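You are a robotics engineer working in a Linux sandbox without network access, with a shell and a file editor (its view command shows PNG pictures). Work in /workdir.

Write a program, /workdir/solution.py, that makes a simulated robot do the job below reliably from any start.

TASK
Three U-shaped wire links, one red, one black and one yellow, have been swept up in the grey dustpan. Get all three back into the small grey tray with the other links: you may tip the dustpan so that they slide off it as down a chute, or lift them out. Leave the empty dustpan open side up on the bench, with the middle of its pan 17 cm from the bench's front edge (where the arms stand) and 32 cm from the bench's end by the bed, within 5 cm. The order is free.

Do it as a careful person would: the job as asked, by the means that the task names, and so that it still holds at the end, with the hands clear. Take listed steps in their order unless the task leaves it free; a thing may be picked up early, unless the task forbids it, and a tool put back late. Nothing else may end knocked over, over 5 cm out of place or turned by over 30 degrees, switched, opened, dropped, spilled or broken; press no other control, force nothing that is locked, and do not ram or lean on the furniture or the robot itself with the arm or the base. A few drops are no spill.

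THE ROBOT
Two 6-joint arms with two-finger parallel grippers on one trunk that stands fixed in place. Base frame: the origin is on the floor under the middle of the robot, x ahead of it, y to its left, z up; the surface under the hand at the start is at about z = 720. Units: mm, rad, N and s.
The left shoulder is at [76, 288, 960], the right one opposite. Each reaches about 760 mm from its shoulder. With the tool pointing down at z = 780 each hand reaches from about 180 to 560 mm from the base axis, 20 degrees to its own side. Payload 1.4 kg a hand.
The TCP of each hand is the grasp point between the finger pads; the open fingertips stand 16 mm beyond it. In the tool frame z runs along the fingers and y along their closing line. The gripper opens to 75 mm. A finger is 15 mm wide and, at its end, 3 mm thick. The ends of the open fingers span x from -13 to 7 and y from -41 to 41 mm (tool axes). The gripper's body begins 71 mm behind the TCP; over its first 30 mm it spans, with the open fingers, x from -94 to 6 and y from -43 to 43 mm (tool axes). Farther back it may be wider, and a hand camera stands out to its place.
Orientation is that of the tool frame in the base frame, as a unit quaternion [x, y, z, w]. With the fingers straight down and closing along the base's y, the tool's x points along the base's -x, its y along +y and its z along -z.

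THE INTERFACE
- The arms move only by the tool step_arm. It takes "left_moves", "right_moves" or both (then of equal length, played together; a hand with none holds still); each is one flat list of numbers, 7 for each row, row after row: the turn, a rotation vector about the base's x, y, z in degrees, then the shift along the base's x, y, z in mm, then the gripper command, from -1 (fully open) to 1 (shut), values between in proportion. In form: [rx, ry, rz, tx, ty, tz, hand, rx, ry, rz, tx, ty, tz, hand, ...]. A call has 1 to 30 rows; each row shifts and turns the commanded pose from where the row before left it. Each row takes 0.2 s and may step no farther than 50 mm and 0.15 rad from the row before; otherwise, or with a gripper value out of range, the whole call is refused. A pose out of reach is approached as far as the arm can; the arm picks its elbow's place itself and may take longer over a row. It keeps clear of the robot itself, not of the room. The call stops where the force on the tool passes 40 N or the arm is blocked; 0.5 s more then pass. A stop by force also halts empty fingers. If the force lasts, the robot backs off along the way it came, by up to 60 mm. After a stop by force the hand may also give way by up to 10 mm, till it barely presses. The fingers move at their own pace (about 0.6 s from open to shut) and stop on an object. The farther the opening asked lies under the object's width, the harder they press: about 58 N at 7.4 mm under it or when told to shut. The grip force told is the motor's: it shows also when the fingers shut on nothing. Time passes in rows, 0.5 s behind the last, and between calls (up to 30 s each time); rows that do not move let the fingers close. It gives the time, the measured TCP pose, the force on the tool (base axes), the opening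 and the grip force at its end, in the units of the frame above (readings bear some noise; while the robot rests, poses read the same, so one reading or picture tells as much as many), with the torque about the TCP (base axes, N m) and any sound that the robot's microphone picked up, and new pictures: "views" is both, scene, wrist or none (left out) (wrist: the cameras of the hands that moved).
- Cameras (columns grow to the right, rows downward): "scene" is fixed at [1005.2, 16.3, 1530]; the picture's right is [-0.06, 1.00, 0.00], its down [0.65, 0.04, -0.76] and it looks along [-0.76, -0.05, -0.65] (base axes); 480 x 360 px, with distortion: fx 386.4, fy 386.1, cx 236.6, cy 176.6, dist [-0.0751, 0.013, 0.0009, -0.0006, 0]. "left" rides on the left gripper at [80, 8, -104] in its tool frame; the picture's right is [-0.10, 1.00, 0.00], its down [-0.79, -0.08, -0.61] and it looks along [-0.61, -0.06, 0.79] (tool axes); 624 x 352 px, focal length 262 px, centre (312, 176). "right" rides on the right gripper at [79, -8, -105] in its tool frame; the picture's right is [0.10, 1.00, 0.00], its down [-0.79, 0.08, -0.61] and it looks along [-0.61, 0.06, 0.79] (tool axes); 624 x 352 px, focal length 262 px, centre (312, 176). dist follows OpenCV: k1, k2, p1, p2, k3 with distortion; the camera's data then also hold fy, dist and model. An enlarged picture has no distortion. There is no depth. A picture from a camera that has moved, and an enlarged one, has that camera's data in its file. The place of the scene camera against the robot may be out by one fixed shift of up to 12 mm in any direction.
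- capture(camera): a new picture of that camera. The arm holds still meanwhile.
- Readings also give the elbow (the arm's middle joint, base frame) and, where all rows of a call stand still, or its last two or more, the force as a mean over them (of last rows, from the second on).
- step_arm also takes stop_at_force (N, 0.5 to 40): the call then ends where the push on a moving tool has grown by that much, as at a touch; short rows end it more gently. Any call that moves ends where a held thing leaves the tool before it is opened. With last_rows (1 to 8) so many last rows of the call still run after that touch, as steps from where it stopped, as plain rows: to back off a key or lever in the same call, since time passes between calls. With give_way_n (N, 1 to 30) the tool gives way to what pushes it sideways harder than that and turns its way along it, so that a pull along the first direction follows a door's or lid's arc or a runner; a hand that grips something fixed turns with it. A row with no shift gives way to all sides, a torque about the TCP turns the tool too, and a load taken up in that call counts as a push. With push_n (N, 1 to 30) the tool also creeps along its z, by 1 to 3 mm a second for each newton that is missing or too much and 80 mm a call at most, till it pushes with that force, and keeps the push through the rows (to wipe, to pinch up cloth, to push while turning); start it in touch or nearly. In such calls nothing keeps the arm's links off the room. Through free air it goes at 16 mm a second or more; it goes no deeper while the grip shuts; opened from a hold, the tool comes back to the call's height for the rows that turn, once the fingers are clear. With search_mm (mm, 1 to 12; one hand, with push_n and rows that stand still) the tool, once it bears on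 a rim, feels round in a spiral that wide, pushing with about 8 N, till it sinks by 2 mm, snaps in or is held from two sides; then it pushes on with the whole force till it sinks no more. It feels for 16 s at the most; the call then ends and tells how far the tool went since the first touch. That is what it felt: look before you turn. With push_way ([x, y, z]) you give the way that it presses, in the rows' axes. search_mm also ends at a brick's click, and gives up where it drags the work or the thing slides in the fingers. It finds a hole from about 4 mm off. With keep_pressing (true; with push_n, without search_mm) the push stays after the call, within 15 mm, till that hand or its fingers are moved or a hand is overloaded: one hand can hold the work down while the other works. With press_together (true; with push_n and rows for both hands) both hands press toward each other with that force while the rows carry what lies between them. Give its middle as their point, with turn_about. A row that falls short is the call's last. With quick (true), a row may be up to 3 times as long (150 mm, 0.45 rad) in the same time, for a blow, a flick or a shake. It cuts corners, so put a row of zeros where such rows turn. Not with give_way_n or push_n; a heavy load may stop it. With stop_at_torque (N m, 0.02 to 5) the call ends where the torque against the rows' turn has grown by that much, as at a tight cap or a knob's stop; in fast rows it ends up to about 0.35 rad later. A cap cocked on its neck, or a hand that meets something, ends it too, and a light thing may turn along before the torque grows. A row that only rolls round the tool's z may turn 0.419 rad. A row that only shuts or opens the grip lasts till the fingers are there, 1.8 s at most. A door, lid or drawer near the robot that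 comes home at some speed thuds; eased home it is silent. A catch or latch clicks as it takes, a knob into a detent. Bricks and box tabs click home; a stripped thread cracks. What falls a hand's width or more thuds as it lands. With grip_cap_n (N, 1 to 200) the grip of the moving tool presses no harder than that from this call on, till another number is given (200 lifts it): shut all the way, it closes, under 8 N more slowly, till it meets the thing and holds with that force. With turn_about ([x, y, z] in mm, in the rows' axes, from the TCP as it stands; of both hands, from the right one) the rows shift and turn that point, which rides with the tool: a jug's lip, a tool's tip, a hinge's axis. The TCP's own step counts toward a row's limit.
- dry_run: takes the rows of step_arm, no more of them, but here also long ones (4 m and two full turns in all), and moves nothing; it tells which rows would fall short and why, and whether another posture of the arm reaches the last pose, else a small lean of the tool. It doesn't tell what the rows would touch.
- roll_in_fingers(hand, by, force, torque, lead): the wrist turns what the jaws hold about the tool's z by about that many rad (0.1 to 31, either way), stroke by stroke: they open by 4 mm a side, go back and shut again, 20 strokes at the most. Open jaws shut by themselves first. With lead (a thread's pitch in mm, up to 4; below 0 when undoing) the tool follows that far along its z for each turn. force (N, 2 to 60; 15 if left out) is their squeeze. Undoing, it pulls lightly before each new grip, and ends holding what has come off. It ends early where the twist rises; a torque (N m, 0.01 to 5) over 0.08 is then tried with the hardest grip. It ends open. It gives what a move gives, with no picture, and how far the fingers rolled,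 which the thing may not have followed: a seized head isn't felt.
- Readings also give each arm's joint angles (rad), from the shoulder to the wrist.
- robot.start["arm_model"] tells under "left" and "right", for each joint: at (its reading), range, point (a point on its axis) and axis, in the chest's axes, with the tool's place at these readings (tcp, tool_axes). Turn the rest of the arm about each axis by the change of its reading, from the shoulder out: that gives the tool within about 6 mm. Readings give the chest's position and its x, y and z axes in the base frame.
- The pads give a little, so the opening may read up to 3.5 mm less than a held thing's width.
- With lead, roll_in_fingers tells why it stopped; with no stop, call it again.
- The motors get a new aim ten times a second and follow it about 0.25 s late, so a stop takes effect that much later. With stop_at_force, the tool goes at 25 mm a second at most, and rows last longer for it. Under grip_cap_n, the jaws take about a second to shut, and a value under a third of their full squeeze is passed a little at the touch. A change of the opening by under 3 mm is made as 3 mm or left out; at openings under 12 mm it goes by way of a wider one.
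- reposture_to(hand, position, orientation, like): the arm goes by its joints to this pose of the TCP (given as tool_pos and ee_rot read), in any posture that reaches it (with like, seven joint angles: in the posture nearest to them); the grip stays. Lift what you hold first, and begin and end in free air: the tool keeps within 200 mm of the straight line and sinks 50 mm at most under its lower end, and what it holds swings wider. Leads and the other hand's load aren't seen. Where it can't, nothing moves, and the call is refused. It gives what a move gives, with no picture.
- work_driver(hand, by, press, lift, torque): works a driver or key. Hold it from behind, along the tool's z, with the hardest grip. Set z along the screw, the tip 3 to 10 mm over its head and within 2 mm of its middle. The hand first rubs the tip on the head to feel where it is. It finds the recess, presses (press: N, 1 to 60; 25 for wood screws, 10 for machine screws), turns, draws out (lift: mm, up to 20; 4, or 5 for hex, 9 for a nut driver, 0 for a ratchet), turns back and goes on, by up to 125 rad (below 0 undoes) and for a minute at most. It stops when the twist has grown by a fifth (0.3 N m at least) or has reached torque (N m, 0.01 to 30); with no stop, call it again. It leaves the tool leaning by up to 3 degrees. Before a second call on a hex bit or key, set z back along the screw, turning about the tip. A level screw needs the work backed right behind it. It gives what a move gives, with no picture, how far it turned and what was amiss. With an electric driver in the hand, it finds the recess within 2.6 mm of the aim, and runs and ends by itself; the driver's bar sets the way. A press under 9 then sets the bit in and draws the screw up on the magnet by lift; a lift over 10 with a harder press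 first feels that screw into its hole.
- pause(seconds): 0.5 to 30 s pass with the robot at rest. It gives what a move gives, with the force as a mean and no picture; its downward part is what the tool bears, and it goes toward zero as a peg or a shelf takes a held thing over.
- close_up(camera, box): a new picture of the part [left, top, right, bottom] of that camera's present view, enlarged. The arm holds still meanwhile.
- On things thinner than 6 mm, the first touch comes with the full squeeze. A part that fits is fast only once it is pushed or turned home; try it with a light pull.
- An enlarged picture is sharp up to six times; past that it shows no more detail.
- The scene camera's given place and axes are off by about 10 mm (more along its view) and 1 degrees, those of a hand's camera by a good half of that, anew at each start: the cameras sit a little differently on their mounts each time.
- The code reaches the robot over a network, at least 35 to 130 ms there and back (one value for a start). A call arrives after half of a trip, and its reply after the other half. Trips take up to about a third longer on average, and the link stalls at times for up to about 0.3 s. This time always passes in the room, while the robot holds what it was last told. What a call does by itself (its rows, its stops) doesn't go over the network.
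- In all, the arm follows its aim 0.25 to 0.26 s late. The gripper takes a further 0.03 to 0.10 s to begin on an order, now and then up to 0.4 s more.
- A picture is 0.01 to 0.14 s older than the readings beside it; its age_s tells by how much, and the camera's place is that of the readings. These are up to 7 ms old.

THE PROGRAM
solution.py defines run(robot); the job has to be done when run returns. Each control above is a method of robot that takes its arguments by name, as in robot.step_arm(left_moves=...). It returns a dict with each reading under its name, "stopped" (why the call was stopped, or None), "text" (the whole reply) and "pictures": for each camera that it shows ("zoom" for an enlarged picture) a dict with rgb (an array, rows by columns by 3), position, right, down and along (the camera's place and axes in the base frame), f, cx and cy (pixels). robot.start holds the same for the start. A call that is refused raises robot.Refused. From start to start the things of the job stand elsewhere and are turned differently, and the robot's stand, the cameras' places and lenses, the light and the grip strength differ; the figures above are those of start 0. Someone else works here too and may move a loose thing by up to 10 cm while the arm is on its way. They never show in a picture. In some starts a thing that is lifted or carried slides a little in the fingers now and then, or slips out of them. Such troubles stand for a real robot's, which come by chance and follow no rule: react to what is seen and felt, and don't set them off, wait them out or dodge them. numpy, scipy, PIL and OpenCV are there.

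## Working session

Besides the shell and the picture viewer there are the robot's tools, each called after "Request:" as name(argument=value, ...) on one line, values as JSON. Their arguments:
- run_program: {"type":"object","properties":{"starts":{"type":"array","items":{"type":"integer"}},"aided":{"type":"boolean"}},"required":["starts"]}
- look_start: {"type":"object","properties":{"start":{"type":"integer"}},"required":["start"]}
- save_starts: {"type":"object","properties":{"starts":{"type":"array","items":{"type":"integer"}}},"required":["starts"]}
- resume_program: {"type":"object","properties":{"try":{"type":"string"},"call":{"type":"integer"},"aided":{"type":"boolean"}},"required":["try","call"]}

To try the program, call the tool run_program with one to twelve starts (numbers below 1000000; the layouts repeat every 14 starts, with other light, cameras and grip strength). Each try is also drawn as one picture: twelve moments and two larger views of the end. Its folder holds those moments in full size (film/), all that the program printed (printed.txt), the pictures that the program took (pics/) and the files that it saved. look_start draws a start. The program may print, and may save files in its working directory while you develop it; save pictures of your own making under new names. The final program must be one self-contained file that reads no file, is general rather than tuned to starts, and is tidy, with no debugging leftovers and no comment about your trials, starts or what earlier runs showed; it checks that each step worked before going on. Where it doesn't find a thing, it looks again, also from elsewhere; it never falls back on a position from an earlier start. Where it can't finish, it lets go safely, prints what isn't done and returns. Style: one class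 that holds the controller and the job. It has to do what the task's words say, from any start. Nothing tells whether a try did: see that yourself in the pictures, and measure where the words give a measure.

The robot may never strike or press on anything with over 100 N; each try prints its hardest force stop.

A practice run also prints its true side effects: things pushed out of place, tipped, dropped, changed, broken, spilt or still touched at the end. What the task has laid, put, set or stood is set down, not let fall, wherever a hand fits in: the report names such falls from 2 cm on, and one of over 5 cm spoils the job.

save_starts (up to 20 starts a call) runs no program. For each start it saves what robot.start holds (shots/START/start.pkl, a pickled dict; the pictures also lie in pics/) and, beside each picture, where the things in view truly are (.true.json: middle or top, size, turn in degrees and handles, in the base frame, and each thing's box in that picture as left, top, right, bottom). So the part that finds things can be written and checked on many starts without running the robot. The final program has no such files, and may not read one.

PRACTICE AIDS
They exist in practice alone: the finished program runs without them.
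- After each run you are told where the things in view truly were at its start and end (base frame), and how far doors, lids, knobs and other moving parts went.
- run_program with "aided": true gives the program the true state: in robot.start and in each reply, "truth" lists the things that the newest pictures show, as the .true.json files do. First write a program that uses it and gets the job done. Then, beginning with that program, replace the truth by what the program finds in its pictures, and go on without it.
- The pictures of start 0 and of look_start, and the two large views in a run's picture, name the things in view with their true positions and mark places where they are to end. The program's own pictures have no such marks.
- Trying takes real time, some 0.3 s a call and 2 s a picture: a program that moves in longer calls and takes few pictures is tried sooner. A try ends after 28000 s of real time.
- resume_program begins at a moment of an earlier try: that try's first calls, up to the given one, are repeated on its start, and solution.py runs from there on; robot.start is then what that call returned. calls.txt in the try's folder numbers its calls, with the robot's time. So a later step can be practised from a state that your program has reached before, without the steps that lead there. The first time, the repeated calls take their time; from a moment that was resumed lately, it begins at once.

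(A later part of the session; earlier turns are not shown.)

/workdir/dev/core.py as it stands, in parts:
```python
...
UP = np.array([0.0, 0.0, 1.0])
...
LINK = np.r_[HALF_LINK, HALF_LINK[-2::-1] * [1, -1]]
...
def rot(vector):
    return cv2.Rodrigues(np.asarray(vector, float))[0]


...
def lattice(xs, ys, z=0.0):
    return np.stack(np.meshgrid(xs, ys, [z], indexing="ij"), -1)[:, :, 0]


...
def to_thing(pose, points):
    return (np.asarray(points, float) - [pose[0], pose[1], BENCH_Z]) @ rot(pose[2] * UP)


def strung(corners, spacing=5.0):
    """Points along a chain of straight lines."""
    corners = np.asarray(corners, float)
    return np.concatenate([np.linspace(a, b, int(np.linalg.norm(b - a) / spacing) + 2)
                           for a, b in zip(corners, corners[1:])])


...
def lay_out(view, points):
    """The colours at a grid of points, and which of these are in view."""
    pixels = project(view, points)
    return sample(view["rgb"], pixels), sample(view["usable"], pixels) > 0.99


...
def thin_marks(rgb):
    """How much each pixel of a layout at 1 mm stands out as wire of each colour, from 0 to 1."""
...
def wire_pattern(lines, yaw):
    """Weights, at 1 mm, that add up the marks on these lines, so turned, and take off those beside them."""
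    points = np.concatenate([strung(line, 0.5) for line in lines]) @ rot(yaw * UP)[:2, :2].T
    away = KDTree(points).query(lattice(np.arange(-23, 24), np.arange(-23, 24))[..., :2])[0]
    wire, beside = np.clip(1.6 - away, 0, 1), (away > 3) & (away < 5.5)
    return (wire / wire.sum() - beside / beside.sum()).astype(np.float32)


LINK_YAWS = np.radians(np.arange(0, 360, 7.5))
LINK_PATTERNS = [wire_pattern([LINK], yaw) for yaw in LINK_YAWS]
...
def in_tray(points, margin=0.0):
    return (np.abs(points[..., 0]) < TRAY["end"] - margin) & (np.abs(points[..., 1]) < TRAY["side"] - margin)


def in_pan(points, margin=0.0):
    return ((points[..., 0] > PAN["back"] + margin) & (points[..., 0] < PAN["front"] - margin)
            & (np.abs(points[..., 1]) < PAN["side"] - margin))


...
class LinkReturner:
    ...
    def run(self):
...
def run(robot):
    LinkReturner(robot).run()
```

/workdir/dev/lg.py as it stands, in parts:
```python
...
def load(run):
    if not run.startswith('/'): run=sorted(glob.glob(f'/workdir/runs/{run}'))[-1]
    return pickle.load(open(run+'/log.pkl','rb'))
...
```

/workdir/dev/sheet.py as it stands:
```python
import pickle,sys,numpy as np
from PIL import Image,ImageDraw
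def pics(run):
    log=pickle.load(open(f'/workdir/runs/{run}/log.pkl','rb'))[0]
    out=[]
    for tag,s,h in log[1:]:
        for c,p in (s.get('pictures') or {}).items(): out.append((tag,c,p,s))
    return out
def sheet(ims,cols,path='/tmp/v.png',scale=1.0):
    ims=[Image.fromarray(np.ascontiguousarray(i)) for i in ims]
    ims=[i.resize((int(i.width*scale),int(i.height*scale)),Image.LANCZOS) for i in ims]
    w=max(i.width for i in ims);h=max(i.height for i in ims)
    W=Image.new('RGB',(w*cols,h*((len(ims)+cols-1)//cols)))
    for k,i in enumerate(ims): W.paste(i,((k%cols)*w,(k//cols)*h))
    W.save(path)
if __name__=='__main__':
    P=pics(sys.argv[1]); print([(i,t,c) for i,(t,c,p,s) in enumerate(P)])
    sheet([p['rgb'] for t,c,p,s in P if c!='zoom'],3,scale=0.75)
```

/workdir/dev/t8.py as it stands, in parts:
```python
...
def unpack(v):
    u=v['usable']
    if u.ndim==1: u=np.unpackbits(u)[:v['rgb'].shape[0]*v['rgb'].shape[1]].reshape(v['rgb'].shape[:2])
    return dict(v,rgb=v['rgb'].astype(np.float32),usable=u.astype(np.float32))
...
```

```bash
cd /workdir/dev && sed -n 780,1150p core.py
```

```text
        self.links[colour] = place
        return True

    def nearest_thing(self, place):
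        return min(self.things, key=lambda kind: np.linalg.norm(self.things[kind][:2] - place[:2]))

    def level(self, place):
        """The point under a place on whatever lies there."""
        point = np.r_[place[:2], BENCH_Z]
        on_pan = to_thing(self.things["pan"], point)
        if in_pan(on_pan):
            return point + UP * np.interp(on_pan[0], *PAN_PROFILE)
        return point + UP * FLOOR * in_tray(to_thing(self.things["tray"], point))

    def is_home(self, colour):
        if self.links[colour] is None:
            return False
        ends = to_base(self.links[colour], [[14, 0, 0], [-14, 0, 0]])
        return in_tray(to_thing(self.things["tray"], ends)).all()

    # ---- Planning

    def walls(self):
        """Points on top of the walls of pan and tray and of the handle."""
        pan = [strung(pan_rim(1)[::-1] + pan_rim(-1))]
        pan += [strung([[PAN["back"], y, 60], [-232, y, 64]]) for y in (-10, 10)]
        pan += [strung([[PAN["back"] + 14, s * PAN["side"], PAN["high"]] for s in (-1, 1)])]
        rim = [[x * (TRAY["end"] - 1), y * (TRAY["side"] - 1), TRAY["high"]]
               for x, y in ((1, 1), (-1, 1), (-1, -1), (1, -1), (1, 1))]
        return np.r_[to_base(self.things["pan"], np.concatenate(pan)), to_base(self.things["tray"], strung(rim))]

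    def clutter(self, colour):
        """Points on the links that the fingers should keep off while they handle this one."""
        shape = np.c_[np.r_[LINK, [[-16, 5], [-16, -5]]], np.full(len(LINK) + 2, FLOOR + 3)]
        others = [to_base(link, shape) for name, link in self.links.items() if name != colour and link is not None]
        return np.concatenate([to_base(self.things["tray"], self.contents), *others])

    def choose_grasp(self, hand, colour, slack):
        """The cheapest way for this hand to take the link: cost, place, yaw and opening. The fingers keep off the
        walls, the farther the more often they have failed."""
        link, walls, clutter, options = self.links[colour], self.walls(), self.clutter(colour), []
        wanted = 7 + min(self.failures[colour, hand], 3)
        for swing, play, slide, flip in product(SWINGS, PLAYS, SLIDES, (0, np.pi)):
            cos, sin, yaw = np.cos(swing), np.sin(swing), link[2] + swing + flip
            place, gap = self.level(to_base(link, [(3 + slide) * cos, slide * sin, 0])), 15 + 18 * abs(sin) + play
            to_walls, to_links = (finger_room(points, place[None], yaw, gap)[0] for points in (walls, clutter))
            cost = SWINGS[swing] + PLAYS[play] + SLIDES[slide] + self.strain(hand, place, yaw, slack)
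            cost += max(0, wanted - to_walls) ** 2 + 2 * max(0, 5 - to_links) if to_walls > -2 else np.inf
            options.append((cost, place, yaw, gap))
        return min(options, key=lambda option: option[0])

    def spots(self, kind, colour):
        """Places and yaws at which a link may be set down, with their costs: in the tray, which is filled from its far
        side, or for the other hand in the pan or on the bench before its lip. A cramped spot costs more, as does one
        near the bench's edge."""
        if kind == "tray":
            local, gap = lattice(np.arange(-60, 61, 5), np.arange(-35, 36, 5)), DROP_GAP
        else:
            local, gap = lattice(np.r_[-50:41:10, 140:201:10], np.arange(-70, 71, 10)), PICK_GAP
        gap = max(gap, *(self.release_gap(hand) for hand in HANDS if self.opening[hand] == 0), 0)
        places = np.array([self.level(place) for place in to_base(self.things[kind], local.reshape(-1, 3))])
        extra = (places[:, 0].max() - places[:, 0]) / 12 if kind == "tray" else 8.0 * (places[:, 2] == BENCH_Z)
        if self.corner is not None:
            extra += np.maximum(25 - to_thing(self.corner, places)[:, 0], 0) / 4
        yaws = np.radians(np.arange(0, 360, 15))
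        to_walls, to_links = (np.array([finger_room(points, places, yaw, gap, LINK_LENGTH) for yaw in yaws])
                              for points in (self.walls(), self.clutter(colour)))
        cost = extra + (np.maximum(14 - to_walls, 0) ** 2 + np.maximum(11 - to_links, 0) ** 2) / 10
        cost = np.where(to_walls > 1, cost, np.inf)
        return np.tile(places, (len(yaws), 1)), np.repeat(yaws, len(places)), cost.ravel()

    def choose_spot(self, hand, colour, kind, slack, spots=None):
        """The cheapest spot for this hand: cost, place and yaw."""
        places, yaws, cost = spots or self.spots(kind, colour)
        cost = cost + self.strain(hand, places, yaws, slack)
        cost += np.linalg.norm(places - self.level(self.links[colour]), axis=1) / 100
        cost += np.abs(wrap(yaws - self.links[colour][2], np.pi)) / 3
        if kind == "pan":
            other = OTHER[hand]
            cost += np.minimum(self.strain(other, places, yaws, -8), self.strain(other, places, yaws + np.pi, -8))
        best = cost.argmin()
        return cost[best], places[best], yaws[best]

    def choose_transfer(self, colour):
        """Which hand takes the link, and whether to the tray or to the pan for the other hand; None if neither can."""
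        spots = {kind: self.spots(kind, colour) for kind in self.things}
        for slack in (0.0, 14.0):
            options = []
            for hand in HANDS:
                take = self.choose_grasp(hand, colour, slack)[0] + 4 * self.failures[colour, hand]
                direct, relay, onward = (self.choose_spot(who, colour, kind, slack, spots[kind])[0]
                                         for who, kind in ((hand, "tray"), (hand, "pan"), (OTHER[hand], "tray")))
                options += [(take + direct, hand, "tray"), (take + relay + onward + 6, hand, "pan")]
            cost, hand, kind = min(options)
            if np.isfinite(cost):
                return hand, kind
        return None

    def route(self, start, goal):
        """The lowest way between two places, straight or over the pan's lip: its corners and its height."""
        walls, pan = self.walls(), self.things["pan"]
        ways = [[start, goal]] + [[start, to_base(pan, [x, y, 0]), goal] for x in (60, 110) for y in (-60, 0, 60)]
        options = []
        for way in ways:
            line = strung(np.array(way)[:, :2])
            near = np.linalg.norm(walls[:, None, :2] - line, axis=2).min(1) < 32
            z = walls[near, 2].max(initial=BENCH_Z + FLOOR) + 14
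            options.append((max(z, BENCH_Z + TRAY["high"] + 14) + len(line) / 20, z, way[1:]))
        _, z, way = min(options, key=lambda option: option[0])
        return way, z

    # ---- The job

    def fly(self, hand, place, yaw):
        """Goes to a low place; where walls stand in the way, it goes over them and straight down."""
        start = self.tip(hand)[0]
        line, walls = strung([start, place]), self.walls()
        near = np.linalg.norm(walls[:, None, :2] - line[:, :2], axis=2) < 45
        if (near & (walls[:, None, 2] + 8 > line[:, 2])).any():
            z = walls[near.any(1), 2].max() + 14
            if start[2] < z:
                self.rise(hand, z)
            self.move(hand, np.r_[place[:2], z], yaw)
        self.move(hand, place, yaw, step=20)

    def aim_at(self, hand, colour, radius):
        """Looks at the link from where the hand is, and gives the place, yaw and opening at which to take it."""
        view, _ = self.locate(hand, self.nearest_thing(self.links[colour]))
        if not self.sight_link(colour, view, self.links[colour], radius, LIKELY):
            raise Setback(f"the {hand} hand doesn't see the {colour} link")
        cost, *grasp = self.choose_grasp(hand, colour, 18)
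        if not np.isfinite(cost):
            raise Setback(f"the {colour} link is out of the {hand} hand's reach")
        return grasp

    def pick(self, hand, colour):
        """Takes the link from above, looking from two heights on the way down. Gives the place and yaw of the grasp."""
        self.calibrate(hand)
        _, place, yaw, self.opening[hand] = self.choose_grasp(hand, colour, 14)
        self.move(hand, self.nearest_reached(hand, place + 105 * UP, yaw), yaw, step=32)
        place, yaw, self.opening[hand] = self.aim_at(hand, colour, 130)
        for _ in range(4):
            self.fly(hand, place + 30 * UP, yaw)
            before = yaw
            place, yaw, self.opening[hand] = self.aim_at(hand, colour, 60)
            if np.linalg.norm((self.tip(hand)[0] - place)[:2]) < 14 and abs(wrap(yaw - before)) < 0.7:
                break
        else:
            raise Setback(f"the {hand} hand doesn't come to rest over the {colour} link")
        self.settle(hand, place + 12 * UP, yaw)
        span = upright(yaw)[:, 1] * (self.opening[hand] / 2 + 2)
        lean = (self.level(place + span) - self.level(place - span))[2] / (self.opening[hand] + 4)
        for press in (2, 6, 10):
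            self.move(hand, place - press * UP, yaw, step=5, touching=True, lean=lean)
            if self.tip(hand)[0][2] > place[2] - press + 3:
                break
        self.grip(hand, 0.0, 16.0)
        if not 7 < self.gap(hand) < 37:
            raise Setback(f"the {hand} hand has missed the {colour} link")
        return place, yaw

    def carry(self, hand, colour, place, yaw):
        """Carries the link, no higher than it must, to above a place."""
        start = self.tip(hand)[0]
        way, z = self.route(start, place)
        z = max(z, min(start[2], BENCH_Z + TRAY["high"] + 14))
        try:
            if z > start[2] + 4:
                self.rise(hand, z, step=8)
            for corner in way[:-1]:
                self.move(hand, np.r_[corner[:2], z], step=18)
            self.move(hand, np.r_[place[:2], z], yaw, step=18)
        finally:
            self.check_hold(hand, colour)

    def check_hold(self, hand, colour):
        tip, turn = self.tip(hand)
        self.links[colour] = np.r_[tip[:2], np.arctan2(turn[1, 0], turn[0, 0])]
        if self.gap(hand) < 6:
            raise Setback(f"the {colour} link has slipped out of the {hand} hand")

    def find_spot(self, hand, colour, kind):
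        """Carries the link over the tray or the pan, checks where that stands, and gives a free place and a yaw."""
        found = False
        for attempt in range(5):
            cost, place, yaw = self.choose_spot(hand, colour, kind, 14)
            if not np.isfinite(cost):
                raise Setback(f"the {hand} hand reaches no free spot in the {kind}")
            if found:
                return place, yaw
            if attempt % 2:
                place = self.nearest_reached(hand, self.level(self.things[kind]), yaw)
            self.carry(hand, colour, place, yaw)
            before = self.things[kind]
            found = self.locate(hand, kind)[1] and self.things[kind] is before
        raise Setback(f"the {hand} hand doesn't see the {kind}")

    def set_down(self, hand, colour, place, yaw):
        """Lets the link go just over the floor, or just over other links where the fingers have no room between."""
        if np.linalg.norm((self.tip(hand)[0] - place)[:2]) > 25:
            self.carry(hand, colour, place, yaw)
        self.settle(hand, np.r_[place[:2], self.tip(hand)[0][2]], yaw, within=3.5)
        cramped = finger_room(self.clutter(colour), place[None], yaw, self.release_gap(hand), LINK_LENGTH)[0] < 2
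        self.move(hand, place + (10 if cramped else 5) * UP, yaw, step=8, touching=True)
        self.check_hold(hand, colour)
        self.grip(hand, self.release_gap(hand))

    def transfer(self, hand, colour, kind):
        """Takes a link to the tray, or to a spot for the other hand. If that fails, it is put back where it lay."""
        print(f"The {hand} hand takes the {colour} link " + ("to the tray." if kind == "tray" else "to the other."))
        self.failures[colour, hand] += 1
        origin = self.pick(hand, colour)
        self.failures[colour, hand] -= 1
        try:
            spot = self.find_spot(hand, colour, kind)
        except Setback:
            if self.gap(hand) > 6:
                self.failures[colour, hand] += 1
                self.set_down(hand, colour, *origin)
            raise
        self.set_down(hand, colour, *spot)

    def pan_goal(self):
        """Where the pan is to stand, square to the bench."""
        yaw = self.things["pan"][2]
        return np.r_[to_base(self.corner, [*GOAL, 0])[:2], yaw - wrap(yaw - self.corner[2], np.pi / 2)]

    def pan_is_home(self):
        if self.corner is None or self.things["pan"] is None:
            return False
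        return np.linalg.norm((self.pan_goal() - self.things["pan"])[:2]) < 15

    def move_pan(self):
        """Takes the dustpan by its handle and carries it, just off the bench, to its place."""
        def grasp(pose, flip):
            return to_base(pose, HANDLE["hold"] - TIP[2] * UP), pose[2] + flip

        print("The dustpan goes to its place.")
        ends = self.things["pan"], self.pan_goal()
        cost, hand, flip = min((sum(self.strain(hand, *grasp(pose, flip), 14) for pose in ends) + flip, hand, flip)
                               for hand in HANDS for flip in (0, np.pi))
        if not np.isfinite(cost):
            raise Setback("no hand reaches the dustpan's handle")
        self.calibrate(hand)
        self.opening[hand] = HANDLE_GAP
        for height in (100, 42):
            before = self.things["pan"]
            place, yaw = grasp(before, flip)
            self.move(hand, self.nearest_reached(hand, place + height * UP, yaw), yaw, step=32)
            if not self.locate(hand, "pan")[1] or self.things["pan"] is not before:
                raise Setback("the dustpan isn't where it was seen")
        self.settle(hand, place + height * UP, yaw, within=4)
        self.settle(hand, place, yaw, within=3.5, step=12)
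        self.grip(hand, 0.0, 35.0)
        if not 16 < self.gap(hand) < 30:
            raise Setback(f"the {hand} hand has missed the dustpan's handle")
        goal, yaw = grasp(self.pan_goal(), flip)
        try:
            self.move(hand, place + 7 * UP, step=5, touching=True)
            self.move(hand, goal + 7 * UP, yaw, step=12, touching=True)
        finally:
            if self.gap(hand) > 10:
                self.move(hand, np.r_[self.tip(hand)[0][:2], goal[2]], step=5, touching=True)
            self.grip(hand, HANDLE_GAP)

    def left_to_do(self):
        undone = [f"the {colour} link isn't " + ("found" if self.links[colour] is None else "in the tray")
                  for colour in COLOURS if not self.is_home(colour)]
        return undone + ["the dustpan isn't in its place"] * (not self.pan_is_home())

    def next_step(self):
        """Does the next thing that can be done, if any is left. The pan comes last, unless the links that are left
        can't be had where it stands."""
        misses = {colour: sum(self.failures[colour, hand] for hand in HANDS) for colour in COLOURS}
        away = [colour for colour in COLOURS if self.links[colour] is not None and not self.is_home(colour)]
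        pan_waits = self.corner is not None and not self.pan_is_home()
        for colour in sorted(away, key=misses.get):
            if not (pan_waits and misses[colour] > 2) and (plan := self.choose_transfer(colour)):
                self.transfer(plan[0], colour, plan[1])
                return True
        if pan_waits:
            self.move_pan()
            return True
        return any(self.links[colour] is None and self.searches[colour] < 2 for colour in COLOURS)

    def withdraw(self):
        """Takes both hands clear, the lower one first."""
        for hand in sorted(HANDS, key=lambda hand: self.tip(hand)[0][2]):
            self.park(hand)

    def run(self):
        for rounds_left in range(ROUNDS, -1, -1):
            try:
                self.withdraw()
                self.survey()
                if not rounds_left or not self.next_step():
                    break
            except Setback as setback:
                print(f"Setback: {setback}.")
        undone = self.left_to_do()
        print("Not done: " + "; ".join(undone) + "." if undone else
              "Done: the three links lie in the tray and the dustpan stands in its place.")


def run(robot):
    LinkReturner(robot).run()
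```

```bash
cd /workdir/dev && ls; ls runs | tail -30; cat t13.py; cat t8.py; cat hook.py; cat sab.py; cat mk.sh mks.sh
```

```text
an1.py
chk.py
chs.py
core.py
core_v1.py
core_v2.py
ctl.py
ed.py
hook.py
kin.py
lg.py
mk.sh
mks.sh
o1.py
sab.py
sheet.py
t1.py
t10.py
t11.py
t12.py
t13.py
t2.py
t3.py
t4.py
t5.py
t6.py
t7.py
t8.py
t9.py
vis.py
x_dry.py
x_dry2.py
x_lip.py
xbase.py
from t8 import *
import core,re,glob
def pans(run):
    out=[]
    for l in open(run+'/out.txt'):
        m=re.match(r"survey.*pan: \[(.*?)\].*#(\d+)",l)
        if m: out.append((int(m[2]),np.array(m[1].split(),float)))
    return out
for run in sys.argv[1:]:
    run='/workdir/runs/'+run; st,L=load(run); P=pans(run); seen=set(); row=[]
    for e in L:
        if e[0]=='find_link' and e[1] not in seen:
            v,c,m,r=e[2]; scene=v['eye'][2]>1300
            pan=min(P,key=lambda p:abs(p[0]-e[1]))[1]
            if np.linalg.norm(m[:2]-pan[:2])>150: continue
            seen.add(e[1]); v=unpack(v)
            if 'start22' in run and not 45<e[1]<205: continue
            if 'start22' not in run and len(row)>9: break
            v['usable']=v['usable'].copy()
            # blank the pan floor
            px=project(v,to_base(pan,[[-100,-120,3],[-100,120,3],[58,120,3],[58,-120,3]]))
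            if np.abs(px).max()<5000: cv2.fillConvexPoly(v['usable'],px.astype(np.int32),0)
            p,s=find_link(v,'black',to_base(pan,[85,0,3]),100,pan,np.array([[0,0.]]))
            row.append(f"{e[1]}{'s' if scene else 'h'}:{s:.2f}"+(str(p.round(1)) if 'start22' in run and s>0.4 else ''))
    print(run[-11:],*row)
from core import *
from lg import *
np.set_printoptions(suppress=True,linewidth=200,precision=2)
def unpack(v):
    u=v['usable']
    if u.ndim==1: u=np.unpackbits(u)[:v['rgb'].shape[0]*v['rgb'].shape[1]].reshape(v['rgb'].shape[:2])
    return dict(v,rgb=v['rgb'].astype(np.float32),usable=u.astype(np.float32))
if __name__=='__main__':
  for run in sys.argv[1:]:
    st,L=load(run); rows=[]
    for e in L:
        if e[0]=='find_link':
            v,c,m,r=e[2]; v=unpack(v)
            if e[1]>70: break
            old=e[3]; link,sc=find_link(v,c,m,r)
            l2,s2=find_link(v,c,m,r,lambda p:np.linalg.norm(p[...,:2]-link[:2],axis=-1)>14)
            rows.append(f"{e[1]}{c[0]}{r}:{old[1]:.2f}/{sc:.2f}/{s2:.2f}")
    print(run,*rows)


# ---------------- development logging ----------------
import pickle as _pickle, sys as _sys, traceback as _tb, time as _time


def run(robot):
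    np.set_printoptions(suppress=True, linewidth=220, precision=1)
    real = _sys.stdout
    _sys.stdout = open('out.txt', 'w', buffering=1)
    G = globals()
    LOG = []
    depth = [0]
    ncall = [0]

    class Proxy:
        start, Refused = robot.start, robot.Refused

        def __getattr__(self, name):
            f = getattr(robot, name)

            def call(**k):
                r = f(**k)
                ncall[0] += 1
                if r.get('stopped') or 'sound' in r.get('text', '') or 'reach' in r.get('text', ''):
                    print('   !!', ncall[0], r.get('stopped'), [l for l in r['text'].split('\n') if 'sound' in l or 'reach' in l])
                LOG.append(('call', ncall[0], name, k, r))
                return r
            return call

    def short(x):
        if isinstance(x, dict):
            if 'rgb' in x: return '<view>'
            return '{' + ', '.join(f'{k}: {short(v)}' for k, v in x.items()) + '}'
        if isinstance(x, (tuple, list)): return '(' + ', '.join(short(v) for v in x) + ')'
        if isinstance(x, np.ndarray):
            if x.size > 12: return f'<{x.shape}>'
            return '[' + ' '.join(f'{v:.3f}' if abs(v) < 7 else f'{v:.1f}' for v in x.ravel()) + ']'
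        if isinstance(x, (float, np.floating)): return f'{x:.2f}'
        if callable(x): return 'fn'
        return str(x)

    def trace(owner, name, method, after=None, enter=False):
        f = getattr(owner, name) if method else owner[name]

        def g(*a, **k):
            shown = a[1:] if method else a
            if enter: print(' ' * depth[0] + f'> {name}{short(shown)} #{ncall[0]}')
            depth[0] += 1
            t = _time.process_time()
            try:
                r = f(*a, **k)
            finally:
                depth[0] -= 1
            t = _time.process_time() - t
            print(' ' * depth[0] + f'{name}{short(shown)} -> {short(r)}' + (' ' + after(*a, **k) if after else '') + f' #{ncall[0]}' + (f' cpu {t:.1f}' if t > 1 else ''))
            return r
        if method: setattr(owner, name, g)
        else: owner[name] = g

    def quiet(name, keep):
        f = G[name]

        def g(*a, **k):
            r = f(*a, **k)
            LOG.append((name, ncall[0], keep(*a, **k), r))
            return r
        G[name] = g

    packed = {}

    def pack(v):
        key = id(v['rgb'])
        if key not in packed or packed[key][0] is not v['rgb']:
            packed[key] = v['rgb'], np.clip(v['rgb'], 0, 255).astype(np.uint8), np.packbits(v['usable'] > 0.99)
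        return dict(v, rgb=packed[key][1], usable=packed[key][2])
    quiet('best_fit', lambda v, kind, poses, *a: (pack(v), kind, poses, a))
    quiet('find_link', lambda v, c, m, r, *a, **k: (pack(v), c, m, r))
    f0 = G['best_fit']

    def bf(view, kind, poses, *a):
        r = f0(view, kind, poses, *a)
        print(' ' * depth[0] + f'fit {kind} {short(r)}')
        return r
    G['best_fit'] = bf
    trace(G, 'find_link', False)
    C = LinkReturner
    hs = lambda s, h, *a, **k: f"shift {short(s.shift[h])} twist {np.degrees(rotvec(s.twist[h]))}"
    trace(C, 'locate', True, hs)
    trace(C, 'calibrate', True, lambda s, h: short(s.mount[h]))
    trace(C, 'move', True, lambda s, h, p, *a, **k: f"err {s.tip(h)[0] - p} F {np.array(s.state[h + '_contact_force'])} gap {s.gap(h)} t {s.state['time']}")
    trace(C, 'grip', True, lambda s, h, *a, **k: f"gap {s.gap(h)} force {s.state[h + '_grasp_force']}")
    trace(C, 'survey', True, lambda s: f"{short(s.things)} {short(s.links)} corner {short(s.corner)} contents {len(s.contents)}", True)
    for n in ('pick', 'find_spot', 'set_down', 'move_pan', 'search_by_hand', 'look_from_above'):
        if hasattr(C, n): trace(C, n, True, None, True)
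    job = None
    try:
        job = C(Proxy())
        job.run()
    except Exception:
        _tb.print_exc(file=_sys.stdout)
    finally:
        _sys.stdout.close()
        _sys.stdout = real
        _pickle.dump((robot.start, LOG), open('log.pkl', 'wb'))
        print(''.join(l for l in open('out.txt') if l.startswith(('Done', 'Not done', 'Traceback')))[-500:], 'calls', ncall[0], 'time', job.state['time'] if job else None)


# ---------------- sabotage ----------------
_run0 = run
def run(robot):
    C = LinkReturner
    rng = np.random.default_rng(int(abs(robot.start['left_tool_pos'][0] * 1000 + robot.start['right_tool_pos'][1] * 10)) + SEED)
    left = Counter({c: DROPS for c in COLOURS})
    fs, sv = C.find_spot, C.survey

    def find_spot(self, hand, colour, kind):
        if left[colour]:
            for _ in range(200):
                mode = rng.choice(MODES)
                pan, tray = self.things['pan'], self.things['tray']
                if mode == 'lip':
                    place = to_base(pan, [rng.uniform(55, 125), rng.uniform(-70, 70), 0])
                else:
                    a, b = to_base(pan, [60, rng.uniform(-60, 60), 0]), to_base(tray, [*rng.uniform(-35, 35, 2), 0])
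                    line = strung([a, b], 1.0)
                    i = np.argmax(in_tray(to_thing(tray, line)))
                    place = line[i - int(rng.uniform(-2, 12))]
                yaw = rng.uniform(0, 2 * np.pi)
                if self.strain(hand, place + 30 * UP, yaw, 0) < 6 and to_thing(self.corner, place)[0] > 30:
                    break
            else:
                return fs(self, hand, colour, kind)
            left[colour] -= 1
            self.carry(hand, colour, place, yaw)
            if mode != 'lip' and rng.random() < 2:
                self.locate(hand, 'tray')
                self.settle(hand, np.r_[place[:2], 756], yaw)
            self.check_hold(hand, colour)
            self.grip(hand, self.gap(hand) + 15)
            self.grip(hand, 0.0)
            raise Setback(f'DROP {colour} {mode} pan {np.round(to_thing(pan, place)[:2])} tray {np.round(to_thing(tray, place)[:2])} yaw {yaw:.2f}')
        return fs(self, hand, colour, kind)

    def survey(self):
        sv(self)
        T = self.robot.capture(camera='scene').get('truth', [])
        T = T['things'] if isinstance(T, dict) else T
        print('TRUTH', ' '.join(f"{t['name'].split()[1]} {[int(v) for v in t['centre']]} y{t['yaw']:.0f} t{t['tilt']};" for t in T if t['name'].startswith('narrow') or t['name'] == 'grey link tray'))
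    C.find_spot, C.survey = find_spot, survey
    _run0(robot)
#!/bin/bash
cd /workdir; cat dev/core.py dev/hook.py > solution.py; python -c "import ast;ast.parse(open('solution.py').read())"
#!/bin/bash
cd /workdir; (cat dev/core.py dev/hook.py; echo "SEED, DROPS, MODES = $1, $2, $3"; cat dev/sab.py) > solution.py; python -c "import ast;ast.parse(open('solution.py').read())"ls: cannot access 'runs': No such file or directory
```

```bash
cd /workdir && ls; ls runs 2>/dev/null | tail -20; cat dev/chk.py; cat dev/chs.py; cat dev/lg.py
```

```text
dev
pics
runs
shots
solution.py
start0
012_start4
013_start14
013_start15
013_start16
013_start17
013_start18
013_start19
013_start20
013_start21
013_start22
013_start23
014_start7
015_start5
015_start6
015_start7
015_start8
016_start13
016_start5
016_start7
016_start9
import sys,glob,re
for r in sorted(glob.glob('/workdir/runs/'+sys.argv[1]),key=lambda r:int(r.split('start')[-1])):
    t=open(r+'/out.txt').read()
    print(r.split('/')[-1],'|',' / '.join(l.strip()[:110] for l in t.split('\n') if l.startswith(('Setback','Not done','Traceback')) or '!!' in l or '> search' in l or '> look' in l), 'DONE' if '\nDone' in t else 'FAIL')
import sys,glob,re
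for r in sorted(glob.glob('/workdir/runs/'+sys.argv[1]),key=lambda r:int(r.split('start')[-1])):
    print('==',r.split('/')[-1]); cur=None; last=''
    for l in open(r+'/out.txt'):
        l=l.strip()
        if l.startswith('Setback: DROP'): cur=l.split()[2]; print(l[14:],end=' ')
        elif l.startswith('TRUTH'): last=l
        elif l.startswith('survey()') and cur:
            m=re.search(cur+r" \[.*?;",last); s=re.search(cur+r": (None|\[.*?\])",l)
            print('=>',m[0][len(cur):] if m else 'hidden','seen',s[1],re.search(r"#\d+",l)[0], re.search(r"link \[.*?;",last)[0][4:]); cur=None
        elif l.startswith('grip') and ', 16.00)' in l and 'gap 15' not in l: print('   ',l)
        elif l.startswith(('Setback','Not done','Done','Traceback','> search','> look','The dustpan')): print('   ',l[:100])
import pickle,sys,glob,numpy as np
from sheet import sheet
def load(run):
    if not run.startswith('/'): run=sorted(glob.glob(f'/workdir/runs/{run}'))[-1]
    return pickle.load(open(run+'/log.pkl','rb'))
def pictures(run):
    st,L=load(run); out={}
    for e in L:
        if e[0]=='call':
            for c,p in (e[4].get('pictures') or {}).items(): out[e[1]]=(c,p,e[4])
    return out
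if __name__=='__main__':
    P=pictures(sys.argv[1])
    if len(sys.argv)==2: print([(k,v[0]) for k,v in P.items()])
    else:
        n=[int(a) for a in sys.argv[2].split(',')]
        sheet([P[k][1]['rgb'] for k in n],int(sys.argv[3]) if len(sys.argv)>3 else 2,scale=float(sys.argv[4]) if len(sys.argv)>4 else 1)
```

```bash
cd /workdir/dev && python chs.py '016_*'; grep -n "black" ../runs/016_start7/out.txt | tail -60 | cut -c1-220
```

```text
== 016_start5
yellow rim pan [198.   7.] tray [-85.  -4.] yaw 4.32. =>  [328, 154, 725] y-178 t0; seen [333.1 141.4 0.031] #33  [350, 225, 731] y-96 t0;
black rim pan [189.   6.] tray [-93.  -8.] yaw 0.76. =>  [370, 112, 721] y2 t0; seen [375.5 98.4 3.182] #57  [350, 225, 731] y-96 t0;
    grip(left, 0.00, 16.00) -> None gap 32.8 force 11.6 #65
black rim pan [196.  -8.] tray [-85. -24.] yaw 4.03. =>  [367, 138, 743] y-40 t1; seen [349.1 123.4 2.434] #82  [350, 225, 731] y-96 t0;
red rim pan [198.  17.] tray [-85.  -3.] yaw 5.68. =>  [361, 154, 725] y-7 t0; seen [366.0 140.4 3.064] #136  [350, 225, 731] y-96 t0;
    The dustpan goes to its place.
    Done: the three links lie in the tray and the dustpan stands in its place.
== 016_start7
yellow rim pan [219.  20.] tray [ -9. -64.] yaw 5.77. =>  [351, 185, 721] y19 t0; seen [349.2 194.9 3.453] #31  [332, 282, 731] y9 t0;
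yellow rim pan [215.  21.] tray [-11. -68.] yaw 4.87. =>  [331, 195, 721] y-85 t0; seen [329.2 204.9 1.657] #56  [332, 282, 731] y9 t0;
black rim pan [215.  15.] tray [ -5. -69.] yaw 1.22.     > search_by_hand(black) #102
=>  [354, 208, 721] y44 t180; seen None #123  [332, 282, 731] y9 t0;
red rim pan [218.  16.] tray [ -5. -66.] yaw 4.60.     > search_by_hand(black) #148
=>  [343, 188, 723] y97 t172; seen [340.2 197.9 4.976] #169  [332, 282, 731] y9 t0;
red rim pan [217.  44.] tray [-33. -63.] yaw 1.56. =>  [302, 177, 721] y17 t0; seen [297.8 187.4 3.412] #195  [332, 282, 731] y9 t0;
    The dustpan goes to its place.
    Not done: the black link isn't found.
== 016_start9
yellow rim pan [227.  63.] tray [-84.   4.] yaw 1.08. =>  [361, 149, 721] y-20 t180; seen [361.2 133.5 2.841] #64  [313, 254, 731] y110 t0;
yellow rim pan [220.  58.] tray [-93.   2.] yaw 0.37. =>  [348, 165, 721] y23 t180; seen [348.1 148.5 3.535] #86  [313, 254, 731] y110 t0;
    grip(left, 0.00, 16.00) -> None gap 31.6 force 15.9 #95
black rim pan [214.  86.] tray [-89.  30.] yaw 5.49. =>  [309, 137, 721] y-85 t0; seen [307.9 120.8 1.685] #156  [313, 254, 731] y110 t0;
black rim pan [221.  58.] tray [-92.   1.] yaw 4.21. =>  [357, 140, 721] y-103 t180; seen [354.8 124.2 1.329] #180  [313, 254, 731] y110 t0;
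red rim pan [218.  56.] tray [-95.   0.] yaw 4.53. =>  [351, 153, 721] y-170 t180; seen [352.2 138.5 0.186] #246  [313, 254, 731] y110 t0;
    grip(left, 0.00, 16.00) -> None gap 32.5 force 15.2 #254
red rim pan [215.  81.] tray [-89.  25.] yaw 5.89. =>  [325, 131, 721] y-151 t0; seen [321.6 114.4 0.528] #270  [313, 254, 731] y110 t0;
    The dustpan goes to its place.
    Done: the three links lie in the tray and the dustpan stands in its place.
== 016_start13
yellow rim pan [154.  -7.] tray [-92.  43.] yaw 0.15. =>  [356, 90, 721] y42 t180; seen [357.1 80.5 3.870] #31  [305, 184, 731] y-34 t0;
    grip(left, 0.00, 16.00) -> None gap 32.2 force 15.6 #38
yellow rim pan [165.  -8.] tray [-86.  33.] yaw 4.66. =>  [330, 129, 728] y142 t0; seen [326.6 120.2 5.626] #54  [304, 185, 731] y-34 t0;
black rim pan [145.   2.] tray [-89.  55.] yaw 4.79. =>  [395, 88, 721] y-92 t0; seen [396.6 80.0 1.562] #77  [304, 185, 731] y-34 t0;
black rim pan [174. -12.] tray [-85.  22.] yaw 5.94. =>  [349, 149, 727] y-84 t6; seen [347.1 141.6 1.642] #98  [305, 184, 731] y-34 t0;
red rim pan [169.  57.] tray [-30.  66.] yaw 5.69. =>  [276, 106, 721] y-177 t180; seen [279.7 96.4 0.062] #125  [306, 186, 731] y-34 t0;
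red rim pan [165.  42.] tray [-44.  64.] yaw 4.81. =>  [317, 73, 721] y-102 t180; seen [318.4 64.7 1.346] #149  [306, 186, 731] y-34 t0;
    The dustpan goes to its place.
    Done: the three links lie in the tray and the dustpan stands in its place.
147:survey() -> None {pan: [344.9 6.710 1.563], tray: [326.2 290.9 0.148]} {yellow: [367.2 313.9 1.842], black: [342.9 9.7 1.549], red: [393.9 -11.3 1.569]} corner [166.0 -433.7 0.000] contents 759 #78 cpu 3.5
148:The left hand takes the black link to the tray.
149:> pick(left, black) #78
154: find_link(<view>, black, [342.9 9.7 723.5], 130, [344.9 6.710 1.563], <(537, 2)>) -> ([344.9 9.7 1.566], 0.83) #80
158: find_link(<view>, black, [344.9 9.7 723.5], 60, [344.9 6.710 1.563], <(537, 2)>) -> ([343.9 9.7 1.561], 0.80) #82
162:pick(left, black) -> ([344.0 12.7 723.5], 4.70) #85 cpu 1.2
163:> find_spot(left, black, tray) #85
172:Setback: DROP black rim pan [215.  15.] tray [ -5. -69.] yaw 1.22.
184: find_link(<view>, black, [345.0 6.636 723.5], 125, [345.0 6.636 1.563], <(537, 2)>) -> ([382.0 -30.4 1.503], 0.22) #100
185: find_link(<view>, black, [326.2 290.9 723.5], 90, [345.0 6.636 1.563], <(537, 2)>) -> ([354.2 216.9 3.841], 0.52) #100
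186: find_link(<view>, black, [331.7 221.4 720.0], 130, [345.0 6.636 1.563], <(537, 2)>) -> ([349.7 217.4 3.885], 0.50) #101
187: find_link(<view>, black, [336.0 204.0 720.0], 130, [345.0 6.636 1.563], <(537, 2)>) -> ([350.0 218.0 3.895], 0.52) #102
190: > search_by_hand(black) #102
195:  find_link(<view>, black, [331.7 221.4 720.0], 150, [345.0 6.636 1.563], <(537, 2)>) -> ([346.7 218.4 3.881], 0.37) #104
199:  find_link(<view>, black, [331.7 221.4 720.0], 150, [345.0 6.636 1.563], <(537, 2)>) -> ([346.7 218.4 3.917], 0.41) #106
205:  find_link(<view>, black, [326.2 290.9 723.5], 150, [345.0 6.636 1.563], <(537, 2)>) -> ([487.2 258.9 4.723], 0.34) #109
209:  find_link(<view>, black, [326.2 290.9 723.5], 150, [345.0 6.636 1.563], <(537, 2)>) -> ([346.2 218.9 3.919], 0.47) #111
210:  find_link(<view>, black, [346.2 218.9 720.0], 150, [345.0 6.636 1.563], <(537, 2)>) -> ([347.2 218.9 3.906], 0.47) #111
216:  find_link(<view>, black, [345.0 6.636 723.5], 150, [345.0 6.636 1.563], <(537, 2)>) -> ([490.0 -153.4 1.540], 0.34) #114
220:  find_link(<view>, black, [345.0 6.636 723.5], 150, [345.0 6.636 1.563], <(537, 2)>) -> ([501.0 167.6 4.723], 0.33) #116
226:  find_link(<view>, black, [336.0 204.0 720.0], 150, [345.0 6.636 1.563], <(537, 2)>) -> ([347.0 218.0 3.925], 0.42) #119
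230:  find_link(<view>, black, [336.0 204.0 720.0], 150, [345.0 6.636 1.563], <(537, 2)>) -> ([347.0 218.0 3.901], 0.41) #121
232: search_by_hand(black) -> None #122 cpu 6.5
233:TRUTH red [400, -24, 725] y-90 t0; link [332, 282, 731] y9 t0; black [354, 208, 721] y44 t180; yellow [372, 304, 725] y-75 t0;
234:survey() -> None {pan: [345.0 6.636 1.563], tray: [326.2 290.9 0.148]} {yellow: [367.2 313.9 1.842], black: None, red: [393.0 -11.4 1.566]} corner [166.0 -433.7 0.000] contents 751 #123 cpu 10.8
273: find_link(<view>, black, [344.9 6.625 723.5], 125, [344.9 6.625 1.563], <(537, 2)>) -> ([411.9 -68.4 1.477], 0.23) #146
274: find_link(<view>, black, [326.2 290.9 723.5], 90, [344.9 6.625 1.563], <(537, 2)>) -> ([346.2 191.9 1.675], 0.47) #146
275: find_link(<view>, black, [331.7 221.4 720.0], 130, [344.9 6.625 1.563], <(537, 2)>) -> ([342.7 192.4 1.701], 0.44) #147
276: find_link(<view>, black, [336.0 204.0 720.0], 130, [344.9 6.625 1.563], <(537, 2)>) -> ([342.0 194.0 1.701], 0.38) #148
279: > search_by_hand(black) #148
284:  find_link(<view>, black, [331.7 221.4 720.0], 150, [344.9 6.625 1.563], <(537, 2)>) -> ([346.7 218.4 3.878], 0.34) #150
288:  find_link(<view>, black, [331.7 221.4 720.0], 150, [344.9 6.625 1.563], <(537, 2)>) -> ([346.7 218.4 3.910], 0.38) #152
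294:  find_link(<view>, black, [326.2 290.9 723.5], 150, [344.9 6.625 1.563], <(537, 2)>) -> ([486.2 208.9 1.553], 0.34) #155
298:  find_link(<view>, black, [326.2 290.9 723.5], 150, [344.9 6.625 1.563], <(537, 2)>) -> ([345.2 217.9 3.912], 0.42) #157
304:  find_link(<view>, black, [344.9 6.625 723.5], 150, [344.9 6.625 1.563], <(537, 2)>) -> ([489.9 -153.4 1.560], 0.34) #160
308:  find_link(<view>, black, [344.9 6.625 723.5], 150, [344.9 6.625 1.563], <(537, 2)>) -> ([489.9 109.6 4.699], 0.35) #162
314:  find_link(<view>, black, [336.0 204.0 720.0], 150, [344.9 6.625 1.563], <(537, 2)>) -> ([347.0 218.0 3.945], 0.36) #165
318:  find_link(<view>, black, [336.0 204.0 720.0], 150, [344.9 6.625 1.563], <(537, 2)>) -> ([347.0 218.0 3.930], 0.38) #167
320: search_by_hand(black) -> None #168 cpu 5.9
321:TRUTH red [343, 188, 723] y97 t172; link [332, 282, 731] y9 t0; black [354, 208, 721] y45 t180; yellow [372, 304, 725] y-75 t0;
322:survey() -> None {pan: [344.9 6.625 1.563], tray: [326.2 290.9 0.148]} {yellow: [367.2 313.9 1.844], black: None, red: [340.2 197.9 4.976]} corner [166.0 -433.7 0.000] contents 758 #169 cpu 10.5
358: find_link(<view>, black, [345.1 6.605 723.5], 125, [345.1 6.605 1.563], <(537, 2)>) -> ([412.1 -63.4 4.666], 0.21) #190
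359: find_link(<view>, black, [326.2 290.9 723.5], 90, [345.1 6.605 1.563], <(537, 2)>) -> ([354.2 216.9 3.847], 0.51) #190
360: find_link(<view>, black, [331.7 221.4 720.0], 130, [345.1 6.605 1.563], <(537, 2)>) -> ([350.7 218.4 3.897], 0.51) #191
361: find_link(<view>, black, [336.1 204.0 720.0], 130, [345.1 6.605 1.563], <(537, 2)>) -> ([350.1 218.0 3.898], 0.53) #192
366:TRUTH red [302, 177, 721] y17 t0; link [332, 282, 731] y9 t0; black [354, 208, 721] y45 t180; yellow [372, 304, 725] y-75 t0;
367:survey() -> None {pan: [345.1 6.605 1.563], tray: [326.2 290.9 0.148]} {yellow: [367.2 313.9 1.841], black: None, red: [297.8 187.4 3.412]} corner [166.0 -433.7 0.000] contents 756 #195 cpu 5.2
405: find_link(<view>, black, [345.1 6.607 723.5], 125, [345.1 6.607 1.563], <(537, 2)>) -> ([412.1 -63.4 4.667], 0.21) #215
406: find_link(<view>, black, [326.2 290.9 723.5], 90, [345.1 6.607 1.563], <(537, 2)>) -> ([354.2 216.9 3.848], 0.52) #215
407: find_link(<view>, black, [331.7 221.4 720.0], 130, [345.1 6.607 1.563], <(537, 2)>) -> ([350.7 218.4 3.892], 0.51) #216
408: find_link(<view>, black, [336.1 204.0 720.0], 130, [345.1 6.607 1.563], <(537, 2)>) -> ([350.1 218.0 3.898], 0.52) #217
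411:TRUTH red [347, 300, 725] y17 t0; link [332, 282, 731] y9 t0; black [354, 208, 721] y45 t180; yellow [372, 304, 725] y-75 t0;
412:survey() -> None {pan: [345.1 6.607 1.563], tray: [326.2 290.9 0.148]} {yellow: [367.2 313.9 1.840], black: None, red: [341.2 309.9 3.408]} corner [166.0 -433.7 0.000] contents 959 #218 cpu 4.6
442: find_link(<view>, black, [331.5 -109.8 723.5], 125, [331.5 -109.8 1.580], <(537, 2)>) -> ([275.5 -227.8 4.606], 0.24) #239
443: find_link(<view>, black, [326.2 290.9 723.5], 90, [331.5 -109.8 1.580], <(537, 2)>) -> ([354.2 216.9 3.850], 0.52) #239
444: find_link(<view>, black, [331.7 221.4 720.0], 130, [331.5 -109.8 1.580], <(537, 2)>) -> ([350.7 218.4 3.889], 0.52) #240
445: find_link(<view>, black, [328.3 145.8 720.0], 130, [331.5 -109.8 1.580], <(537, 2)>) -> ([350.3 217.8 3.847], 0.56) #241
448:TRUTH red [347, 300, 725] y17 t0; link [332, 282, 731] y9 t0; black [354, 208, 721] y45 t180; yellow [372, 304, 725] y-75 t0;
449:survey() -> None {pan: [331.5 -109.8 1.580], tray: [326.2 290.9 0.148]} {yellow: [367.2 313.9 1.842], black: None, red: [341.2 309.9 3.408]} corner [166.0 -433.7 0.000] contents 956 #242 cpu 4.7
450:Not done: the black link isn't found.
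```

```bash
cd /workdir/dev && python lg.py 016_start7 99,100,101,104,109,111 3 1 && cat sheet.py
```

```text
import pickle,sys,numpy as np
from PIL import Image,ImageDraw
def pics(run):
    log=pickle.load(open(f'/workdir/runs/{run}/log.pkl','rb'))[0]
    out=[]
    for tag,s,h in log[1:]:
        for c,p in (s.get('pictures') or {}).items(): out.append((tag,c,p,s))
    return out
def sheet(ims,cols,path='/tmp/v.png',scale=1.0):
    ims=[Image.fromarray(np.ascontiguousarray(i)) for i in ims]
    ims=[i.resize((int(i.width*scale),int(i.height*scale)),Image.LANCZOS) for i in ims]
    w=max(i.width for i in ims);h=max(i.height for i in ims)
    W=Image.new('RGB',(w*cols,h*((len(ims)+cols-1)//cols)))
    for k,i in enumerate(ims): W.paste(i,((k%cols)*w,(k//cols)*h))
    W.save(path)
if __name__=='__main__':
    P=pics(sys.argv[1]); print([(i,t,c) for i,(t,c,p,s) in enumerate(P)])
    sheet([p['rgb'] for t,c,p,s in P if c!='zoom'],3,scale=0.75)
```

View /tmp/v.png

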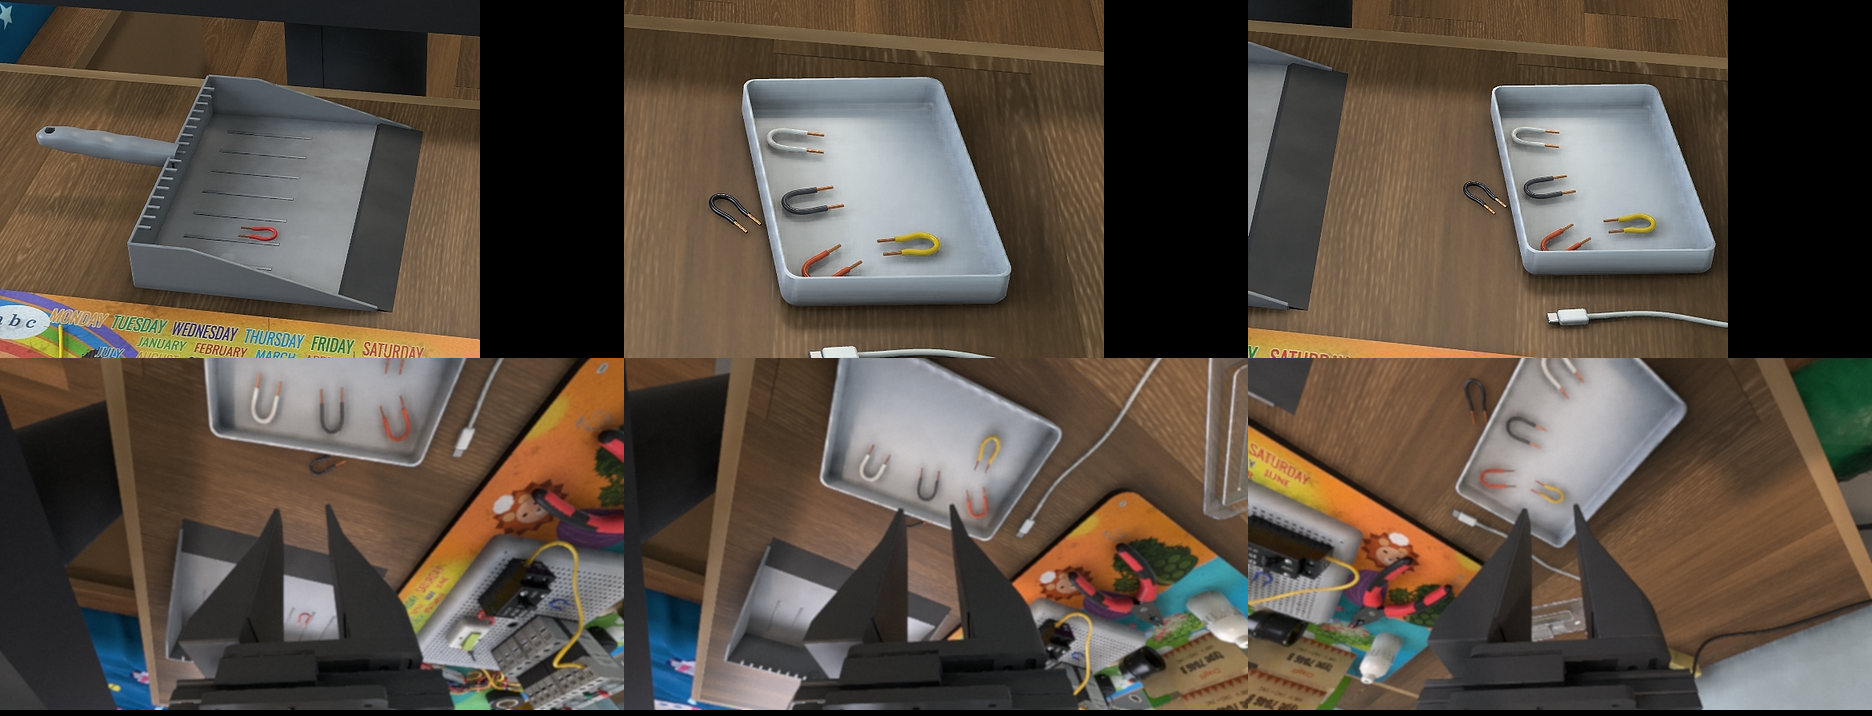

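```bash
cd /workdir/dev && cat > t14.py <<'EOF'
from t8 import *
import core,re,glob
from multiprocessing import Pool
def surveys(run):
    out=[]
    for l in open(run+'/out.txt'):
        m=re.match(r"survey\(\) -> None \{pan: \[(.*?)\], tray: \[(.*?)\]\} \{(.*?)\}.*#(\d+)",l)
        if m:
            links={c:np.array(v.split(),float) for c,v in re.findall(r"(\w+): \[(.*?)\]",m[3])}
            out.append((int(m[4]),np.array(m[1].split(),float),np.array(m[2].split(),float),links))
    return out
def part_pattern(line,yaw):
    R=rot(yaw*UP)[:2,:2].T
    g=lattice(np.arange(-23,24),np.arange(-23,24))[...,:2]
    whole=KDTree(strung(LINK,0.5)@R).query(g)[0]
    away=KDTree(strung(line,0.5)@R).query(g)[0]
    wire=np.clip(1.6-away,0,1); beside=(whole>3)&(away<5.5)
    return (wire/wire.sum()-beside/beside.sum()).astype(np.float32)
PARTS=[[part_pattern(p,y) for y in LINK_YAWS] for p in (LINK[:4],LINK[3:10],LINK[9:])]
PARTS2=[[wire_pattern([p],y) for y in LINK_YAWS] for p in (LINK[:4],LINK[3:10],LINK[9:])]
def job(run):
    st,L=load(run); S=surveys(run); seen=set(); rows=[]
    for e in L:
        if e[0]!='find_link': continue
        v,c,m,r=e[2]
        if id(v['rgb']) in seen: continue
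        seen.add(id(v['rgb'])); v=unpack(v)
        n,pan,tray,links=min(S,key=lambda s:abs(s[0]-e[1]))
        steps=np.arange(-170,171,1.0); pts=lattice(steps,steps,1.5)+np.r_[m[:2],720]
        rgb,us=lay_out(v,pts); marks=thin_marks(rgb); us=ndimage.binary_erosion(us,iterations=2)
        bench=~in_pan(to_thing(pan,pts))&~in_tray(to_thing(tray,pts))
        def match(P): return np.array([cv2.filter2D(marks['black']*us,-1,p,borderType=cv2.BORDER_CONSTANT) for p in P]).clip(0,1)
        res=[]
        for sc in (match(LINK_PATTERNS),np.min([match(P) for P in PARTS],0),np.min([match(P) for P in PARTS2],0)):
            sc=sc.max(0)*bench
            i=np.unravel_index(sc.argmax(),sc.shape); p=pts[i][:2]
            sc2=sc*(np.linalg.norm(pts[...,:2]-p,axis=-1)>25); j=np.unravel_index(sc2.argmax(),sc.shape)
            res.append((sc[i],p,sc2[j],pts[j][:2]))
        rows.append((run.split('/')[-1],e[1],v['eye'][2]>1300,links,res))
    return rows
if __name__=='__main__':
    runs=sorted(sum([glob.glob('/workdir/runs/'+p) for p in sys.argv[1:]],[]))
    with Pool(4) as p: R=sum(p.map(job,runs),[])
    pickle.dump(R,open('/tmp/t14.pkl','wb'))
    print(len(R))
EOF
nproc; time OMP_NUM_THREADS=1 python t14.py '013_*' '015_*' '016_*'
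```

```text
2
Still running in the background as job /tmp/bash_jobs.1000/5b103e81de71 (pid 4240).
```

```bash
J=/tmp/bash_jobs.1000/5b103e81de71; cat $J/stdout $J/stderr; cat $J/rc 2>/dev/null; ps aux | grep t14 | head; free -g
```

```text
2
740

real	12m37.068s
user	22m38.950s
sys	0m52.028s
0
agent     4278  0.0  0.0   4320  2672 ?        S    22:57   0:00 grep t14
               total        used        free      shared  buff/cache   available
Mem:               3           0           3           0           0           3
Swap:              0           0           0
```

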